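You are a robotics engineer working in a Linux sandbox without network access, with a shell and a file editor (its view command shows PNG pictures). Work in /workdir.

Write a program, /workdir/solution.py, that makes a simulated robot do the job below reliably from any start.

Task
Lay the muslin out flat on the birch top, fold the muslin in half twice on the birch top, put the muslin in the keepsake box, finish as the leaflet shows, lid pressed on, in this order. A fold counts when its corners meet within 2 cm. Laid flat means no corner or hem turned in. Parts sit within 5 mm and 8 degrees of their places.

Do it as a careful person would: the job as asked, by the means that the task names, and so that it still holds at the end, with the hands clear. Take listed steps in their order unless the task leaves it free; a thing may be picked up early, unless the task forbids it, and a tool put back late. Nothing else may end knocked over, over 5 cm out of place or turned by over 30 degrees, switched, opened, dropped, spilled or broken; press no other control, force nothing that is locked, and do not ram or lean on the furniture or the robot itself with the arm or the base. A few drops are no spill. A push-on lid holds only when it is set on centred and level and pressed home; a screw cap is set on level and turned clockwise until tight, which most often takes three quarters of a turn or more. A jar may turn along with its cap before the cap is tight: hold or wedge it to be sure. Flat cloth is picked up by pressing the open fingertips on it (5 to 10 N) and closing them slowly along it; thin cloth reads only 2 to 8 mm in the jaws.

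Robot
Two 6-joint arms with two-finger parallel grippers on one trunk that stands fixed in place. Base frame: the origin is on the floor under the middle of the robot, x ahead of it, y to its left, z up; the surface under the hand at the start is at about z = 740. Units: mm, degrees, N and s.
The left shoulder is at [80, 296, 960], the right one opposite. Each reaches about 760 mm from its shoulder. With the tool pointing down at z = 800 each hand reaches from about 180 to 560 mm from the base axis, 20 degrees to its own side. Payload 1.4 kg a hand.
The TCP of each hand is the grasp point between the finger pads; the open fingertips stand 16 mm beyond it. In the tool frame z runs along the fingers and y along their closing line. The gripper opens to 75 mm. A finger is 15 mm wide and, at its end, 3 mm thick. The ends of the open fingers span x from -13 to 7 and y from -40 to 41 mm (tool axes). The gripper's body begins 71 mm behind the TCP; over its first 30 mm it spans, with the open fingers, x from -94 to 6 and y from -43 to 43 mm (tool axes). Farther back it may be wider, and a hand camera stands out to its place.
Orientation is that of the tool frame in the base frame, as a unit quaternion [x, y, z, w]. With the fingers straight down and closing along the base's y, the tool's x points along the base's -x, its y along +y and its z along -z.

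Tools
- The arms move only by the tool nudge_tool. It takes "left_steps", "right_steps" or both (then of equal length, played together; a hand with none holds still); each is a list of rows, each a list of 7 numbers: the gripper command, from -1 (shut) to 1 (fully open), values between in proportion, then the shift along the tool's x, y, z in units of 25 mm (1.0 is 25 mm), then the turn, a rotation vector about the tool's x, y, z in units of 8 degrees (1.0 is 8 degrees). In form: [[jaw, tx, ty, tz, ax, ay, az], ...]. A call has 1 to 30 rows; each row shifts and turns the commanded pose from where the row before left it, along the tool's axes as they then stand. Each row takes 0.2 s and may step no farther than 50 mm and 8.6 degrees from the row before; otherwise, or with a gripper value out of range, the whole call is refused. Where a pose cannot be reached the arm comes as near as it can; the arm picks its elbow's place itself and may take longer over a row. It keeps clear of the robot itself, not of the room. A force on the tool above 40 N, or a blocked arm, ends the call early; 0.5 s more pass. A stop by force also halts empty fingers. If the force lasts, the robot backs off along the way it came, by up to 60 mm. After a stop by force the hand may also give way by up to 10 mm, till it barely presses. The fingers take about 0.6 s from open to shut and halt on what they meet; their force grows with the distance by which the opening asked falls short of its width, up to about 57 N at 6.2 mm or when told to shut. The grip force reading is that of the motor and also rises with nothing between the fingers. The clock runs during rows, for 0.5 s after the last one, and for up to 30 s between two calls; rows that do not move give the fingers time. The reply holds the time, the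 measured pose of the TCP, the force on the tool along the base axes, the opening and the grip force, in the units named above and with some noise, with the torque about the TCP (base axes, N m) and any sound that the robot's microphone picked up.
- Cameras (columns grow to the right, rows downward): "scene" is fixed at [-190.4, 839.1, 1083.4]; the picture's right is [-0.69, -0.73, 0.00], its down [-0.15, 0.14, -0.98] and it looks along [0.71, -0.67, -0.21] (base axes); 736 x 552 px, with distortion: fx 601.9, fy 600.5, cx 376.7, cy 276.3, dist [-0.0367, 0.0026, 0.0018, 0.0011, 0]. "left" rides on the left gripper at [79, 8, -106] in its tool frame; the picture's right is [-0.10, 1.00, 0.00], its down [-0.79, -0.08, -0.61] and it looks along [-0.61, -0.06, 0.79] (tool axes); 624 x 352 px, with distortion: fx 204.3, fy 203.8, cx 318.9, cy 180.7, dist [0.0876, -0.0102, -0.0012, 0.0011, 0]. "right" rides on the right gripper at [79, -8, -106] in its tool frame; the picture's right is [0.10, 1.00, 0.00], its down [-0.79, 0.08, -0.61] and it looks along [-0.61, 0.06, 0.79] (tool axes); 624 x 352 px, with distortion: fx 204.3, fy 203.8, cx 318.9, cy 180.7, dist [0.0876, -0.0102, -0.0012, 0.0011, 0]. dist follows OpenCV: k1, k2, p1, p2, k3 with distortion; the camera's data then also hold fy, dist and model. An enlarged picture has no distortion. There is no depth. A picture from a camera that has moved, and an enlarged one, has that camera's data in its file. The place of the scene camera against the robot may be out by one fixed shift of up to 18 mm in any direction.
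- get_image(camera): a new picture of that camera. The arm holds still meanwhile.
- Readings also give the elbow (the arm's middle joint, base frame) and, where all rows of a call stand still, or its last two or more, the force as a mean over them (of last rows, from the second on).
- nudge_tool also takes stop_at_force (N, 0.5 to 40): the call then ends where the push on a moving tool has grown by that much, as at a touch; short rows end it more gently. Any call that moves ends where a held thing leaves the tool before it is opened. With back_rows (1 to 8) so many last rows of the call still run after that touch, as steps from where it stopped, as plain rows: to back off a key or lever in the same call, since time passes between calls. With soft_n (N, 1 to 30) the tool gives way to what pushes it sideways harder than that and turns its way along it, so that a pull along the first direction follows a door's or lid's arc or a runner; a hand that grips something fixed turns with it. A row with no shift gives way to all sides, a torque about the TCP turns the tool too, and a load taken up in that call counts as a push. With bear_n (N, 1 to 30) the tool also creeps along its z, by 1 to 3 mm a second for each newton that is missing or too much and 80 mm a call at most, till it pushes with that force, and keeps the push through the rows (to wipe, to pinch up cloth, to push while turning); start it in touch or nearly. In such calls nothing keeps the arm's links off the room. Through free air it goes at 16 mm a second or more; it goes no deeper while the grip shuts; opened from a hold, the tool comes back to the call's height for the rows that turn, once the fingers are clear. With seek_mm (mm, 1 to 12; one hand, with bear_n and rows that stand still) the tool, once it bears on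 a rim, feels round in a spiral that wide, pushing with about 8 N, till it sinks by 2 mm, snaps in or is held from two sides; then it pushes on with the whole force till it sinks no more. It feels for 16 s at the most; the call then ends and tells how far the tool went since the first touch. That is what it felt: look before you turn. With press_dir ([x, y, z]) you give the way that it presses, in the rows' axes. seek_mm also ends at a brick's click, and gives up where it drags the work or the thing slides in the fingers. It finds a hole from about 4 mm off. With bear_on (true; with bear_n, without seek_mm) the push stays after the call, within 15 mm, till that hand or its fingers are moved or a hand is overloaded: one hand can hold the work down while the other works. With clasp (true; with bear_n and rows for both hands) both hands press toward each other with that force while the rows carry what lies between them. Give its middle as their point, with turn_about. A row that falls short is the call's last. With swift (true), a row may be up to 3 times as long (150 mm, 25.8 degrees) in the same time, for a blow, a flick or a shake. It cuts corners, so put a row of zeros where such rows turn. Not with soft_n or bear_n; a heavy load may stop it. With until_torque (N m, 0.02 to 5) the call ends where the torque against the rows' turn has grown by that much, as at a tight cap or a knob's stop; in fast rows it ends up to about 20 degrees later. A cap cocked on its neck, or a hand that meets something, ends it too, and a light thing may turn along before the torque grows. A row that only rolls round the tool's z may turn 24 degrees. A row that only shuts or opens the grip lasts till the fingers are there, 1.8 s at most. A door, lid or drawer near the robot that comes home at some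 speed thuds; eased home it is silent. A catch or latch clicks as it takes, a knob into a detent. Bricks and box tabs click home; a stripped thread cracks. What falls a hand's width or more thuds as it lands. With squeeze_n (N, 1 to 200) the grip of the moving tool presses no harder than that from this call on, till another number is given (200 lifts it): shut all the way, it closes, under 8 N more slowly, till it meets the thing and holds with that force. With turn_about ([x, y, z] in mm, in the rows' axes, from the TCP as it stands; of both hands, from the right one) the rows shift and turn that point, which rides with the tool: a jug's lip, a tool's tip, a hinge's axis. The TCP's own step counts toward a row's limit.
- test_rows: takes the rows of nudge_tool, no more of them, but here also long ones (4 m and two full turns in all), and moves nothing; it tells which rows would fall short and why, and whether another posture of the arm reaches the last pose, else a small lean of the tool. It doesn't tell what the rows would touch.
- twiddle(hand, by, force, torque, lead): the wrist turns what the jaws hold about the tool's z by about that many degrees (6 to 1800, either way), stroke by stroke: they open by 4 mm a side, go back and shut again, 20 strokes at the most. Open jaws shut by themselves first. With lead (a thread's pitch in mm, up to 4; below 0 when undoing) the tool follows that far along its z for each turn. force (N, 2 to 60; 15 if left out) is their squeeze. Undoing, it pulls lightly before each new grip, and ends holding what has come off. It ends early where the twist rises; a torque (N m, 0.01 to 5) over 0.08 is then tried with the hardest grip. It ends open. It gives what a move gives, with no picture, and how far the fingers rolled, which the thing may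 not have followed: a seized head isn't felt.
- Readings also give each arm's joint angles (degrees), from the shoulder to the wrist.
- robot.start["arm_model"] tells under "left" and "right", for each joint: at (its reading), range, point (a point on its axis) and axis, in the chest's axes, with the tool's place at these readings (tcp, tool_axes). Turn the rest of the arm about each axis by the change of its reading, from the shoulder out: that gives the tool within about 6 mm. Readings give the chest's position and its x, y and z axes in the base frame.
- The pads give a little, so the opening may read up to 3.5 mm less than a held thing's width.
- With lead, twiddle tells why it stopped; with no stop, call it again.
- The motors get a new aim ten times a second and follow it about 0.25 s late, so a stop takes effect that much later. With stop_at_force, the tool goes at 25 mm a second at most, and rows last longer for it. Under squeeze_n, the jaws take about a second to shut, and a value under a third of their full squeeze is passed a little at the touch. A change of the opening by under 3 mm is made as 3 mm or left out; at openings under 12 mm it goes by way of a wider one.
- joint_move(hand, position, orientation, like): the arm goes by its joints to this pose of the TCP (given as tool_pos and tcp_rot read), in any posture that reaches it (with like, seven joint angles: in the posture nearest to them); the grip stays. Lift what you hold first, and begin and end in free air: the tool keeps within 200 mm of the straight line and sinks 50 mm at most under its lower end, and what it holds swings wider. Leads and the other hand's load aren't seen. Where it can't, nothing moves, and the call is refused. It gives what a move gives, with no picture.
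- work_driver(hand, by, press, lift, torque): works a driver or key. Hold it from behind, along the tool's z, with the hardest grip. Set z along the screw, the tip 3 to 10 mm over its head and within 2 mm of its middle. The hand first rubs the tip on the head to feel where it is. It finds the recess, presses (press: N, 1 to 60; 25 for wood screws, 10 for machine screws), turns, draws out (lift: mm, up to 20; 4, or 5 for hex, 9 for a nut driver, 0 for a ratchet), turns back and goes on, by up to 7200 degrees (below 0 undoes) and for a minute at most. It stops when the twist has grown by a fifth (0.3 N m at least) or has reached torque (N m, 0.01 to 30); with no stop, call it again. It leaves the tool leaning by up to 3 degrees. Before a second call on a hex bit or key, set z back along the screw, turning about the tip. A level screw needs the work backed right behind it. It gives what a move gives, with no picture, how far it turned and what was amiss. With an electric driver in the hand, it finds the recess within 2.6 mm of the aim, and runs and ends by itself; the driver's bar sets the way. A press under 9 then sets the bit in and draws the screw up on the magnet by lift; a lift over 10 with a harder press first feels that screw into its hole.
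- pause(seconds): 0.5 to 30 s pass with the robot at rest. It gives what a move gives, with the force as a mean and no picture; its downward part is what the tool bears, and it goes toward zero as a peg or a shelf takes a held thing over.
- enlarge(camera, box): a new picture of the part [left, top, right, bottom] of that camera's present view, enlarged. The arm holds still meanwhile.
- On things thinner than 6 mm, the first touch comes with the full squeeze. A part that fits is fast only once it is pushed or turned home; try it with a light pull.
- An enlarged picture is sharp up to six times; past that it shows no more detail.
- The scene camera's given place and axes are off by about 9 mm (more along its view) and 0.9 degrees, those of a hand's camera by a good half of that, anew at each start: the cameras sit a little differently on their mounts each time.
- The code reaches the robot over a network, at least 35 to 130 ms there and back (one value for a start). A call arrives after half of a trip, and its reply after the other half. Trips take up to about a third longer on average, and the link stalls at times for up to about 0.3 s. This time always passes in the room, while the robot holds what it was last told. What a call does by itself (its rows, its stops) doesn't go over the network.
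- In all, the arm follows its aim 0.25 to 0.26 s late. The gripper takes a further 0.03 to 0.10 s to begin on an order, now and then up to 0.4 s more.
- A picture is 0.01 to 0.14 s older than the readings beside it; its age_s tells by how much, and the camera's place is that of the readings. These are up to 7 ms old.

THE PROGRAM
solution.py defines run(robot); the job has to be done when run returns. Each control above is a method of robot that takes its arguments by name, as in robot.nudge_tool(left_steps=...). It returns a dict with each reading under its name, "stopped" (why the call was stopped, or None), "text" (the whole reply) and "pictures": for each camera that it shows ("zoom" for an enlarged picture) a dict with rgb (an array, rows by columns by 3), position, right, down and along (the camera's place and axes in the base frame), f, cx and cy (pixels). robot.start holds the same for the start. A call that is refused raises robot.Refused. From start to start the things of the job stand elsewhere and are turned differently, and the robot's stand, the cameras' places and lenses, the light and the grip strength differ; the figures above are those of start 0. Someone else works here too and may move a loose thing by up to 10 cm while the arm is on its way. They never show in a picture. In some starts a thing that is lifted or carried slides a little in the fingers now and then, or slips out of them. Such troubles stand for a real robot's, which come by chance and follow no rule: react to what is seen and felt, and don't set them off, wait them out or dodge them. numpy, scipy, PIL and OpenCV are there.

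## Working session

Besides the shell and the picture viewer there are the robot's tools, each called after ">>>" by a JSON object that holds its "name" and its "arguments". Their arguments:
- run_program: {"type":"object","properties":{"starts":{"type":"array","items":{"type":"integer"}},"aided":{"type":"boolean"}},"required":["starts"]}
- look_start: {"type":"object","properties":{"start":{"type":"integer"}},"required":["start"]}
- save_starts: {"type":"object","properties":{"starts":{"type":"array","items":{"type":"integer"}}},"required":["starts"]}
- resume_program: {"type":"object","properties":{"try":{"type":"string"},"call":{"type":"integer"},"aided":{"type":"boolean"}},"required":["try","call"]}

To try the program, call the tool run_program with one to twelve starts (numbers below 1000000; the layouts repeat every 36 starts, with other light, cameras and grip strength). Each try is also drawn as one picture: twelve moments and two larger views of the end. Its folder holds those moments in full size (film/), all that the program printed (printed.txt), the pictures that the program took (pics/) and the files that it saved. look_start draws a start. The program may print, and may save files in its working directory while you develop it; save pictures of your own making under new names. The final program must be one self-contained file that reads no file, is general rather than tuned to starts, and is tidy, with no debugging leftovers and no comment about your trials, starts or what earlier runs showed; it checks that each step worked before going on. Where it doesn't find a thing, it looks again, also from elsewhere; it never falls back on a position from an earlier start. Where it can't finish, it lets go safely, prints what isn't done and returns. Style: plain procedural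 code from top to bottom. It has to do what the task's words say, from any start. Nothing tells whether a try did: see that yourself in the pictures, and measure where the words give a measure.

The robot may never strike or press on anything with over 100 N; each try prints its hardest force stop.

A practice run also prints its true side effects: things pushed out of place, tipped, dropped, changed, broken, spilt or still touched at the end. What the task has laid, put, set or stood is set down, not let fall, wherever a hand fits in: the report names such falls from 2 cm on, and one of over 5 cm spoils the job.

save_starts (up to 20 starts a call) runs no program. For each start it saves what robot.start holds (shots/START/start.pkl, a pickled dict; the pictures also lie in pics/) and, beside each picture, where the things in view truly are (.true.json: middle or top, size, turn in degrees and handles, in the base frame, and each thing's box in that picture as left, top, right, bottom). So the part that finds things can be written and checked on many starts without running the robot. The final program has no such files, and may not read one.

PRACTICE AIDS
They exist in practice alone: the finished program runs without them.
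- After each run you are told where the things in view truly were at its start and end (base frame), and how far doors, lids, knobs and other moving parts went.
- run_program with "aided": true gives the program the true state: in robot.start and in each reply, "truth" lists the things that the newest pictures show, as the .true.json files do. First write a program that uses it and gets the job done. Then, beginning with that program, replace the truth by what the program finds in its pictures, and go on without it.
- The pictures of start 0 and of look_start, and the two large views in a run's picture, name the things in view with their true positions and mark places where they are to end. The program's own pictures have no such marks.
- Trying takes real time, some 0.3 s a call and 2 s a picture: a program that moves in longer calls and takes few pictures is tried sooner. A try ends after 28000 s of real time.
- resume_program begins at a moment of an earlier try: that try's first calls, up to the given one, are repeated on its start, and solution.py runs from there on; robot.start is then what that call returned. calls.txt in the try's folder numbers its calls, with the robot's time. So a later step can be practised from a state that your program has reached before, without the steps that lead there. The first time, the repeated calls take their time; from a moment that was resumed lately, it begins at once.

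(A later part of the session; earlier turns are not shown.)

View /workdir/dev/a.png

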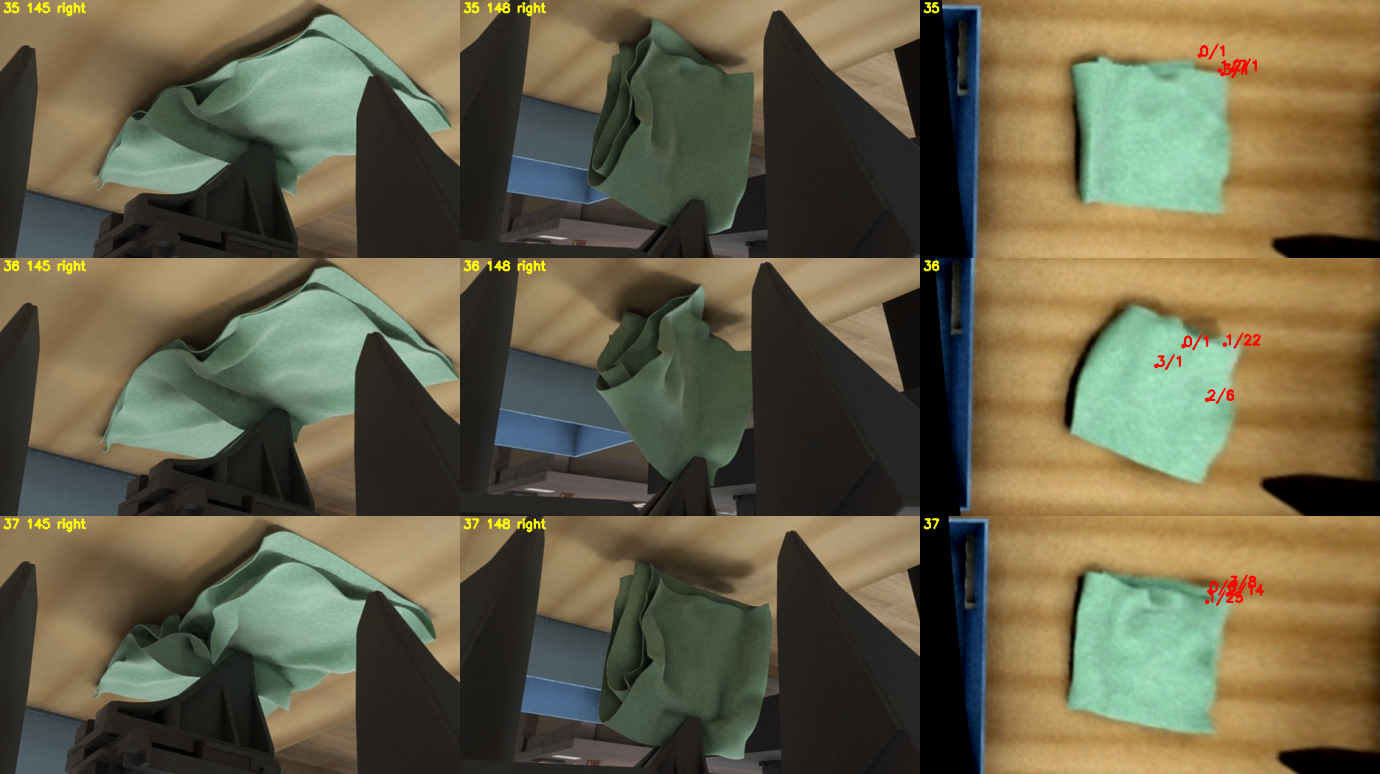

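```bash
cd /workdir && ls dev src && wc -l src/*.py && cat src/p1_arm.py
```

```text
dev:
a.png
b.png
b.sh
ba.py
ba0.pkl
ba2.py
ba22.pkl
ba26.pkl
ba29.pkl
c1.py
c2.py
c3.py
c4.py
cals.py
dbg.py
design.py
e1.py
e10.py
e11.py
e12.py
e13.py
e14.py
e15.py
e16.py
e17.py
e18.py
e19.py
e2.py
e20.py
e21.py
e22.py
e3.py
e4.py
e5.py
e6.py
e7.py
e8.py
e9.py
fit0.pkl
fit0.py
fit22.pkl
fit26.pkl
fit29.pkl
kin.py
lib0.py
lib1.py
m_left.png
m_right.png
m_scene.png
mk.sh
mkcal.py
mont.py
off.py
p3_old.py
q
res.py
sol.py
st1.py
st2.py
st3.py
t1.py
t10.py
t11.py
t12.py
t13.py
t14.py
t15.py
t16.py
t17.py
t18.py
t2.py
t3.py
t4.py
t5.py
t6.py
t7.py
t8.py
t9.py
tab.py
tips.npy
v.py
vall.py
vl2.py
vl3.py
vlook.py
vm.py
vz.py
x0.py
x1.py
x2.py
x3.py
x9.py
zooms26.pkl

src:
p1_arm.py
p2_see.py
p3_cloth.py
  284 src/p1_arm.py
  265 src/p2_see.py
  400 src/p3_cloth.py
  949 total
"""Lay out and fold the muslin, pack the keepsake box as the leaflet shows, and press its lid on.

Lengths are in mm and angles in degrees, in the base frame. A pose is (position, rotation matrix).
"""
import cv2
import numpy as np
from scipy.ndimage import map_coordinates
from scipy.spatial.transform import Rotation

HANDS = ('left', 'right')
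SIDE = {'left': 1, 'right': -1}
X, Y, Z = np.eye(3)
TABLE = 740.
FINGERTIP = 16.
JOINT_RANGE = np.array([[-140, 140], [-88, 118], [16, 175], [-88, 88], [-88, 88], [-118, 118.]])
HAND_HULL = np.array([[79, 0, -106], [-94, -43, -71], [-94, 43, -71], [6, -43, -71], [6, 43, -71.]])
TRUNK_FRONT, TRUNK_TOP = 190., 895.

STATE = {}                                          # the robot and its newest readings
AIM = {}                                            # each hand's commanded pose, as the motors read
JAW = {}                                            # each hand's commanded opening
ERROR = {hand: np.zeros(15) for hand in HANDS}      # joint offsets, camera shift and turn, shoulder shift
THINGS = {}                                         # the pose in which each thing was last seen


# ---------------------------------------------------------------- geometry

def turn(vector):
    return cv2.Rodrigues(np.radians(np.asarray(vector, float)))[0]


def turn_vector(rotation):
    return Rotation.from_matrix(rotation).as_rotvec(degrees=True)


def unit(vector):
    return vector / np.linalg.norm(vector)


def distance(a, b):
    return np.linalg.norm(np.asarray(a)[..., :2] - np.asarray(b)[..., :2], axis=-1)


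def bearing(vector):
    return np.degrees(np.arctan2(vector[1], vector[0]))


def heading(yaw):
    return turn(yaw * Z)[:, 0]


def wrap(angle, period=360):
    return (angle + period / 2) % period - period / 2


def at_height(point, z):
    return np.array([point[0], point[1], z], float)


def placed(points, pose):
    return np.asarray(points) @ pose[1].T + pose[0]


def downward(yaw=0., pitch=0., roll=0.):
    """A tool that points down, faces along yaw, and has its fingertips swung forward by pitch."""
    return turn(yaw * Z) @ turn(-pitch * Y) @ turn(roll * X) @ np.diag([-1., 1., -1.])


# ---------------------------------------------------------------- kinematics

def shoulder(hand):
    return np.array([60., 300. * SIDE[hand], 960.])


def azimuth(hand, point):
    return bearing(np.asarray(point)[:2] - shoulder(hand)[:2])


def tool_pose(hand, q):
    rotation = turn(q[0] * Z)
    position = shoulder(hand) + rotation @ [20, 0, 0]
    for angle, link in zip(q[1:4], ([0, 0, 264.2], [-59.8, 0, 245], [0, 0, 73.8])):
        rotation = rotation @ turn(angle * Y)
        position = position + rotation @ link
    rotation = rotation @ turn(q[4] * X) @ turn(q[5] * Z)
    return position + rotation @ [44.1, 0, 166.6], rotation


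def joints(hand, pose):
    """The joint angles for a pose; beyond the arm's length, those of the stretched arm."""
    position, rotation = pose
    wrist = position - rotation @ [44.1, 0, 166.6] - shoulder(hand)
    swing = bearing(wrist)
    local = turn(-swing * Z) @ rotation
    side = np.degrees(np.arcsin(-local[1, 2]))
    pitch = np.degrees(np.arctan2(local[0, 2], local[2, 2])) % 360
    roll = bearing((turn(-side * X) @ turn(-pitch * Y) @ local)[:, 0])
    out = np.hypot(*wrist[:2]) - 20 - 73.8 * np.sin(np.radians(pitch))
    up = wrist[2] - 73.8 * np.cos(np.radians(pitch))
    bend = np.arccos(np.clip((out ** 2 + up ** 2 - 264.2 ** 2 - 252.2 ** 2) / (2 * 264.2 * 252.2), -1, 1))
    upper = np.degrees(np.arctan2(out, up) - np.arctan2(252.2 * np.sin(bend), 264.2 + 252.2 * np.cos(bend)))
    elbow = np.degrees(bend) + 13.72
    return np.array([swing, upper, elbow, pitch - upper - elbow, side, roll])


def slack(q, error):
    """How far the joints truly stand from their readings: fixed offsets and the elbow's sag."""
    return error[:6] + [0, 0, .55 * np.sin(np.radians(q[1] + q[2] - 14)), 0, 0, 0]


def true_pose(hand, q, error=None):
    error = ERROR[hand] if error is None else error
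    position, rotation = tool_pose(hand, q + slack(q, error))
    return position + error[12:], rotation


def read_joints(hand, pose):
    q = joints(hand, (pose[0] - ERROR[hand][12:], pose[1]))
    return q - slack(q, ERROR[hand])


def reachable(hand, pose, margin=3.):
    q, hull = read_joints(hand, pose), placed(HAND_HULL, pose)
    return bool(np.all(q > JOINT_RANGE[:, 0] + margin) and np.all(q < JOINT_RANGE[:, 1] - margin) and q[2] > 35
                and np.all((hull[:, 0] > TRUNK_FRONT + margin) | (hull[:, 2] > TRUNK_TOP)))


def leaning(hand, position, rotation):
    """That pose, leant outward as little as the arm needs to reach it."""
    axis = heading(azimuth(hand, position) - 90)
    for lean in range(0, 70, 2):
        pose = np.asarray(position, float), turn(lean * axis) @ rotation
        if reachable(hand, pose):
            return pose
    raise RuntimeError(f'the {hand} hand cannot reach {np.round(position)}')


def pitched(hand, ends, yaw, least=0):
    """The pose with the fingers' ends at that point, closing level, and pitched as little as the arm needs."""
    for pitch in range(least, 50, 2):
        rotation = downward(yaw, pitch)
        pose = ends - rotation @ [0, 0, FINGERTIP], rotation
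        if reachable(hand, pose, 5) and reachable(hand, (pose[0] + 25 * Z, rotation), 2):
            return pose
    return None


def raised(hand, pose, height):
    return leaning(hand, pose[0] + height * Z, pose[1])


# ---------------------------------------------------------------- motion

def reading(hand):
    reply = STATE['reply']
    return np.array(reply[hand + '_tool_pos'], float), Rotation.from_quat(reply[hand + '_tcp_rot']).as_matrix()


def where(hand):
    return true_pose(hand, joints(hand, reading(hand)))


def aimed(hand):
    return true_pose(hand, joints(hand, AIM[hand]))


def opening(hand):
    return STATE['reply'][hand + '_gripper_width']


def step_count(a, b, step, spin=None):
    angle = np.linalg.norm(turn_vector(a[1].T @ b[1]))
    return max(1, int(np.ceil(max(np.linalg.norm(b[0] - a[0]) / step, angle / (spin or min(7.5, step / 4 + 2))))))


def between(a, b, part):
    return a[0] + (b[0] - a[0]) * part, a[1] @ turn(turn_vector(a[1].T @ b[1]) * part)


def route(hand, a, b, step=40., count=None):
    """Poses along the straight line from a to b; by way of the joints where that is out of reach."""
    count = count or step_count(a, b, step)
    path = [between(a, b, (i + 1) / count) for i in range(count)]
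    if all(reachable(hand, pose, .5) for pose in path[:-1]):
        return path
    first, last = read_joints(hand, a), read_joints(hand, b)
    while True:
        path = [true_pose(hand, first + (last - first) * (i + 1) / count) for i in range(count)]
        if all(step_count(u, v, step) == 1 for u, v in zip([a] + path, path)):
            return path
        count += 1


def rows_for(paths, jaw):
    """The rows that take the hands along their paths; long steps are split, and AIM and JAW follow."""
    rows = {hand: [] for hand in paths}
    JAW.update({} if jaw is None else dict.fromkeys(paths, float(jaw)))
    for i in range(max(len(path) for path in paths.values())):
        legs = {hand: (AIM[hand], tool_pose(hand, read_joints(hand, path[min(i, len(path) - 1)])))
                for hand, path in paths.items()}
        count = max(step_count(*leg, 48, 8.3) for leg in legs.values())
        for hand, leg in legs.items():
            for part in np.arange(1, count + 1) / count:
                (position, rotation), AIM[hand] = AIM[hand], between(*leg, part)
                step = np.r_[rotation.T @ (AIM[hand][0] - position) / 25, turn_vector(rotation.T @ AIM[hand][1]) / 8]
                rows[hand].append([JAW[hand] / 37.5 - 1] + np.round(step, 6).tolist())
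    return rows


def play(paths, jaw=None, rest=0, **options):
    """Runs the hands along paths of true poses. False if they were stopped on the way."""
    rows = rows_for({hand: path + path[-1:] * rest for hand, path in paths.items()}, jaw)
    for first in range(0, max(map(len, rows.values())), 30):
        steps = {hand + '_steps': rows[hand][first:first + 30] for hand in paths}
        reply = STATE['reply'] = STATE['robot'].nudge_tool(**steps, **options)
        if reply['stopped'] or 'as far as' in reply['text']:
            for hand in paths:
                AIM[hand] = reading(hand)
                if not reply['stopped']:
                    renew_aim(hand)
            return False
    return True


def renew_aim(hand):
    """Gives the robot the hand's aim outright, after rows that it could not follow to their end."""
    try:
        STATE['reply'] = STATE['robot'].joint_move(hand=hand, position=AIM[hand][0].tolist(),
                                                   orientation=Rotation.from_matrix(AIM[hand][1]).as_quat().tolist())
    except STATE['robot'].Refused:
        pass


def move(hand, *poses, step=40., jaw=None, rest=0, **options):
    path = [aimed(hand)]
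    for pose in poses:
        path += route(hand, path[-1], pose, step)
    return play({hand: path[1:]}, jaw, rest, **options)


def shift(hand, offset, **options):
    position, rotation = aimed(hand)
    return move(hand, leaning(hand, position + offset, rotation), **options)


def move_both(poses, step=40., jaw=None, rest=0, count=None, **options):
    count = count or max(step_count(aimed(hand), pose, step) for hand, pose in poses.items())
    paths = {hand: route(hand, aimed(hand), pose, step, count) for hand, pose in poses.items()}
    return play(paths, jaw, rest, **options)


def corrected(hand, pose, gain=.85):
    """The hand's aim, moved on by what the hand still lacks of that pose."""
    (position, rotation), aim = where(hand), aimed(hand)
    return aim[0] + gain * (pose[0] - position), turn(gain * turn_vector(pose[1] @ rotation.T)) @ aim[1]


def home_in(poses, tolerance=2.5, rounds=3):
    for _ in range(rounds):
        off = {hand: pose for hand, pose in poses.items() if np.linalg.norm(pose[0] - where(hand)[0]) > tolerance}
        if not off:
            return
        move_both({hand: corrected(hand, pose) for hand, pose in off.items()}, step=15)


def grip(hands, *widths, **options):
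    """Sets the fingers to these openings in turn, with the arms at rest."""
    rows = [[width / 37.5 - 1, 0, 0, 0, 0, 0, 0] for width in widths]
    STATE['reply'] = STATE['robot'].nudge_tool(**{hand + '_steps': rows for hand in hands}, **options)
    JAW.update(dict.fromkeys(hands, float(widths[-1])))


def steady(*hands):
    """A dying wiggle of all joints, which works off their friction so that the hands come to their aims."""
    swings = np.outer([1, 1, -.9, -.9, .7, .7, -.5, -.5, .3, .3, -.15, 0], [.7, 1, -1, 1, 1, 1])
    play({hand: [true_pose(hand, joints(hand, AIM[hand]) + swing) for swing in swings] for hand in hands})


def rest_pose(hand):
    return np.array([280., 300. * SIDE[hand], 980.]), downward()


def park(hand, **options):
    move(hand, leaning(hand, *rest_pose(hand)), **options)
```

```bash
cd /workdir && cat src/p2_see.py
```

```text
# ---------------------------------------------------------------- pictures

BALANCE = {}                                        # colour gains that give the wood one hue in both cameras
MOUNT = {}                                          # each camera's given pose in its tool's axes


def balance_colours(hand, rgb):
    pixels = cv2.blur(rgb.astype(np.float32), (3, 3)).reshape(-1, 3) + 4
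    red, blue = np.log(pixels[:, 0] / pixels[:, 1]), np.log(pixels[:, 2] / pixels[:, 1])
    warm = (pixels[:, 0] > 70) & (red > .1) & (blue < -.2)
    warm &= blue < np.median(blue[warm])
    gains = np.exp([.17 - np.median(red[warm]), 0, -.33 - np.median(blue[warm])])
    BALANCE[hand] = (gains / np.median(pixels[warm, 1])).astype(np.float32)


def as_view(hand, shot):
    position, rotation = reading(hand)
    axes = np.array([shot['right'], shot['down'], shot['along']]).T
    return {'hand': hand, 'rgb': shot['rgb'] * BALANCE[hand], 'joints': joints(hand, reading(hand)),
            'mount': (rotation.T @ (shot['position'] - position), rotation.T @ axes),
            'focal': np.array([shot['f'], shot.get('fy', shot['f'])]), 'centre': np.array([shot['cx'], shot['cy']]),
            'dist': np.array(shot.get('dist', np.zeros(5)), float)}


def picture(hand):
    return as_view(hand, STATE['robot'].get_image(camera=hand)['pictures'][hand])


def camera(view, error=None, play_in_joints=0):
    error = ERROR[view['hand']] if error is None else error
    position, rotation = true_pose(view['hand'], view['joints'] + play_in_joints, error)
    return position + rotation @ (view['mount'][0] + error[6:9]), rotation @ view['mount'][1] @ turn(error[9:12])


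def project(view, points, eye=None):
    """Where points show in the picture; far outside it for those that the lens does not take in."""
    position, rotation = eye or camera(view)
    local = (points - position) @ rotation
    u, v = np.moveaxis(local[..., :2] / np.maximum(local[..., 2:], 1e-3), -1, 0)
    k1, k2, p1, p2, k3 = view['dist']
    r = np.minimum(u * u + v * v, 6)
    gain = 1 + r * (k1 + r * (k2 + r * k3))
    bent = [u * gain + 2 * p1 * u * v + p2 * (r + 2 * u * u), v * gain + p1 * (r + 2 * v * v) + 2 * p2 * u * v]
    return np.stack(bent, -1) * view['focal'] + view['centre']


def sample(image, pixels, outside=0.):
    return map_coordinates(image, [pixels[..., 1], pixels[..., 0]], order=1, cval=outside, output=float)


def colour(view, name):
    """A map of the picture that is positive where it shows that colour."""
    if name not in view:
        r, g, b = np.moveaxis(cv2.GaussianBlur(view['rgb'], (0, 0), .7) + .03, -1, 0)
        red, blue = np.log(r / g), np.log(b / g)
        view[name] = {
            'dark': lambda: .36 - np.maximum(np.maximum(r, g), b),
            'blue': lambda: np.minimum(blue - red - .12, blue + .02),
            'green': lambda: np.minimum(-red - .04, .04 - blue),
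            'red': lambda: red - blue / 2 - .62,
            'wood': lambda: np.minimum(np.minimum(red - .03, .4 - red), -blue - .14),
            'white': lambda: .16 - np.hypot(red - .01, blue + .02),
        }[name]()
        if name != 'dark':
            view[name] = np.minimum(view[name], .1 - colour(view, 'dark'))
    return view[name]


def ground(middle, size, z, step):
    """A level grid of points about middle; its rows go along x and its columns along y."""
    spans = [middle[i] + np.arange(-size[i] / 2, size[i] / 2 + step / 2, step) for i in range(2)]
    xs, ys = np.meshgrid(*spans, indexing='ij')
    return np.dstack([xs, ys, np.full_like(xs, z)])


# ---------------------------------------------------------------- fitting shapes to outlines

def cuboid(size, bottom=0., spacing=6.):
    """Points on a cuboid's edges, each with the edge's direction and the normals of its two faces."""
    low, high = np.array([[-size[0] / 2, -size[1] / 2, bottom], [size[0] / 2, size[1] / 2, bottom + size[2]]])
    axes, edges = np.eye(3), []
    for along, a, b in ((0, 1, 2), (1, 0, 2), (2, 0, 1)):
        for sign_a, sign_b in ((-1, -1), (-1, 1), (1, -1), (1, 1)):
            corner = np.where(axes[a] * sign_a + axes[b] * sign_b > 0, high, low)
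            for run in np.arange(spacing / 2, size[along] - 1, spacing):
                edges.append([corner + axes[along] * run, axes[along], axes[a] * sign_a, axes[b] * sign_b])
    return np.array(edges)


BOX_SIZE, LID_SIZE = (208., 208., 70.), (216., 216., 20.)
BOX_EDGES, LID_EDGES = cuboid(BOX_SIZE), cuboid(LID_SIZE)


def outline(view, edges, pose, eye):
    """Those edge points that bound the shape in this view: the points, their pixels and outward normals."""
    points = placed(edges[:, 0], pose)
    along, face_a, face_b = (edges[:, i] @ pose[1].T for i in (1, 2, 3))
    pixels = project(view, points, eye)
    keep = np.sum((eye[0] - points) * face_a, 1) * np.sum((eye[0] - points) * face_b, 1) < 0
    keep &= np.all((pixels > 4) & (pixels < np.array(view['rgb'].shape[1::-1]) - 5), 1)
    points, pixels = points[keep], pixels[keep]
    normals = (project(view, points + along[keep], eye) - pixels)[:, ::-1] * [1, -1]
    outward = project(view, points + (face_a + face_b)[keep], eye) - pixels
    normals *= (np.sign(np.sum(normals * outward, 1)) / np.linalg.norm(normals, axis=1))[:, None]
    return edges[keep, 0], pixels, normals


def borders(view, expected, inner, outer, weights, reach):
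    """Moves each outline point along its normal to where the inner colour meets an outer one."""
    points, pixels, normals = expected
    offsets = np.arange(-reach - 2.5, reach + 2.6, .5)
    line = pixels[:, None] + offsets[:, None] * normals[:, None]
    level = sample(view['rgb'] @ np.float32(weights), line)
    fall = level[:, 3:-7] - level[:, 7:-3]
    beyond = np.max([sample(colour(view, name), line) for name in outer], 0)
    valid = (sample(colour(view, inner), line)[:, :-10] > 0) & (beyond[:, 10:] > 0) & (fall > .05)
    offsets, rows = offsets[5:-5], np.arange(len(points))[:, None]
    best = np.argmax(fall * valid * (1 - .4 * abs(offsets) / reach), 1)[:, None]
    near = np.clip(best + np.arange(-2, 3), 0, len(offsets) - 1)
    share = np.maximum(fall[rows, near] - fall[rows, best] / 2, 1e-9)
    found = pixels + normals * (np.sum(offsets[near] * share, 1) / share.sum(1))[:, None]
    keep = valid[rows, best].ravel()
    return points[keep], found[keep], normals[keep]


def blue_borders(view, edges, pose, eye, reach):
    return borders(view, outline(view, edges, pose, eye), 'blue', ('wood', 'white'), (-1, 0, 1), reach)


def gaps(view, seen, pose, eye):
    points, pixels, normals = seen
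    return np.sum((project(view, placed(points, pose), eye) - pixels) * normals, 1)


def improve(misfit, x, scale):
    """One least-squares step. misfit gives gaps, of which the wide ones count less, and doubts in units of one."""
    gap, doubt = misfit(x)
    errors = np.r_[gap, doubt]
    slopes = np.array([np.concatenate(misfit(x + nudge)) - errors for nudge in np.eye(len(x)) * 1e-3]) / 1e-3
    weights = np.r_[.3 / (scale ** 2 + gap ** 2), np.ones(len(doubt))]
    return x - np.linalg.solve((slopes * weights) @ slopes.T, slopes @ (weights * errors))


def nudged(pose, change):
    return pose[0] + change[:3], turn(change[3:6]) @ pose[1]


# ---------------------------------------------------------------- calibration

CALIBRATION_POSES = {                               # x, y, z, yaw, pitch, roll
    'left': [(290, 340, 990, -60, 30, 0), (290, 200, 1020, -80, -10, 20), (310, 280, 890, -80, 0, 30),
             (310, 120, 890, -60, 10, 30), (290, -30, 960, 20, -15, -10), (300, 70, 890, 40, -10, -30),
             (310, 340, 920, 70, -20, -30)],
    'right': [(290, -170, 890, -60, -20, 20), (300, 10, 890, -30, 0, -10), (320, 0, 950, 0, 10, 0),
              (380, -10, 960, 30, 10, 10), (300, -90, 900, 70, 30, -20), (260, -270, 970, 80, 20, 0),
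              (290, -300, 900, 30, 20, 20)]}
FINGER_ENDS = np.array([[5.3, -39.8, FINGERTIP], [5.3, 39.8, FINGERTIP]])


def square_matches(view, grid, step):
    """For each yaw and place on the grid, how well a blue square of the lid's size fits the view there."""
    pixels = project(view, grid)
    evidence = np.float32(sample(colour(view, 'blue'), pixels) > 0) - (sample(colour(view, 'wood'), pixels) > 0)
    local = ground((0, 0), (360, 360), 0, step)
    matches = []
    for yaw in range(0, 90, 5):
        size = np.max(abs(local @ turn(yaw * Z)), -1)
        pattern = np.float32(size < 108) - 1.5 * np.float32((size > 112) & (size < 135))
        matches.append(cv2.filter2D(evidence, -1, pattern / np.sum(size < 108), borderType=cv2.BORDER_CONSTANT))
    return np.array(matches)


def rough_squares(views):
    """Rough poses of the two blue squares on the table: the box, which stands to the left, and the lid."""
    grid = ground((380, 0), (560, 1160), TABLE + 40, 8.)
    matches = np.array([square_matches(view, grid, 8.) for view in views])
    total, poses = np.maximum(matches.max(1), 0).sum(0), []
    for _ in range(2):
        middle = grid.reshape(-1, 3)[total.argmax()]
        yaw = 5. * np.maximum(matches[:, :, distance(grid, middle) < 50].max(2), 0).sum(0).argmax()
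        poses.append((at_height(middle, TABLE), turn(wrap(yaw, 90) * Z)))
        total[distance(grid, middle) < 210] = 0
    return sorted(poses, key=lambda pose: -pose[0][1])


def finger_ends(views):
    """The pixels of the open fingers' ends, which stand still while the background changes."""
    zoom = 4
    level = np.percentile([view['rgb'][..., 0] for view in views], 70, axis=0).astype(np.float32)
    level = cv2.resize(level, None, fx=zoom, fy=zoom, interpolation=cv2.INTER_CUBIC)
    ends = []
    for guess in project(views[0], FINGER_ENDS, views[0]['mount']):
        left, top = ((guess - 30) * zoom).astype(int)
        window = level[top:top + 60 * zoom, left:left + 60 * zoom]
        dark = np.uint8(window < (np.percentile(window, 3) + np.percentile(window, 65)) / 2)
        _, labels, stats, _ = cv2.connectedComponentsWithStats(dark)
        rows, columns = np.nonzero(labels == 1 + stats[1:, 4].argmax())
        ends.append([columns[rows <= rows.min() + zoom].mean() + left, rows.min() + top])
    return (np.array(ends) + .5) / zoom - .5


def fit_arms(views):
    """Finds both arms' errors, and the poses of box and lid, that explain all views. Gives the worst view's gap."""
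    rough = rough_squares(views)
    own = {hand: [view for view in views if view['hand'] == hand] for hand in HANDS}
    ends = {hand: finger_ends(own[hand]) for hand in HANDS}
    arm = [.7, .7, 1, 2.5, 2.5, 2.5, 6, 6, 6, .4, .4, .4, 15, 6, 4]
    backlash = [.2, .08, .08, .15, .15, .15] * len(views)
    spread = np.r_[arm, arm, [50, 50, .7, .01, .01, 15], [50, 50, 6, 2, 2, 15], backlash]
    x = np.zeros(len(spread))

    def unpack(x):
        errors = {'left': x[:15], 'right': x[15:30]}
        eyes = [camera(view, errors[view['hand']], play) for view, play in zip(views, x[42:].reshape(-1, 6))]
        return errors, [nudged(rough[0], x[30:36]), nudged(rough[1], x[36:42])], eyes

    def arm_doubts(hand, error):
        """The fingers' ends show where they are, and the readings are right within millimetres at rest."""
        view, q = own[hand][0], joints(hand, rest_pose(hand))
        eye = view['mount'][0] + error[6:9], view['mount'][1] @ turn(error[9:12])
        return np.r_[(project(view, FINGER_ENDS, eye) - ends[hand]).ravel() / .6,
                     (true_pose(hand, q, error)[0] - tool_pose(hand, q)[0]) / 4]

    def view_gaps(x):
        _, poses, eyes = unpack(x)
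        return [np.concatenate([gaps(view, part, pose, eye) for part, pose in zip(both, poses)])
                for view, both, eye in zip(views, seen, eyes)]

    def misfit(x):
        return np.concatenate(view_gaps(x)), np.r_[x / spread, arm_doubts('left', x[:15]), arm_doubts('right', x[15:30])]

    for reach in (40, 30, 22, 15, 9, 5, 3, 3):
        _, poses, eyes = unpack(x)
        seen = [[blue_borders(view, edges, pose, eye, reach) for edges, pose in zip((BOX_EDGES, LID_EDGES), poses)]
                for view, eye in zip(views, eyes)]
        x = improve(misfit, x, reach / 5)
    errors, (THINGS['box'], THINGS['lid']), _ = unpack(x)
    ERROR.update(errors)
    return max(np.median(abs(gap)) if len(gap) > 15 else np.inf for gap in view_gaps(x))


def calibrate():
    for _ in range(3):
        views = []
        for hand in HANDS:
            ERROR[hand] = np.zeros(15)
            park(hand, jaw=75)
        for hand in HANDS:
            for pose in CALIBRATION_POSES[hand]:
                move(hand, (np.array(pose[:3], float), downward(*pose[3:])), rest=2)
                views.append(picture(hand))
            park(hand)
        if fit_arms(views) < .5:
            return
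    raise RuntimeError('the box and its lid were not found')


def begin(robot):
    STATE.update(robot=robot, reply=robot.start)
    for hand in HANDS:
        AIM[hand], JAW[hand] = reading(hand), 75.
        balance_colours(hand, robot.start['pictures'][hand]['rgb'])
        MOUNT[hand] = as_view(hand, robot.start['pictures'][hand])['mount']
```

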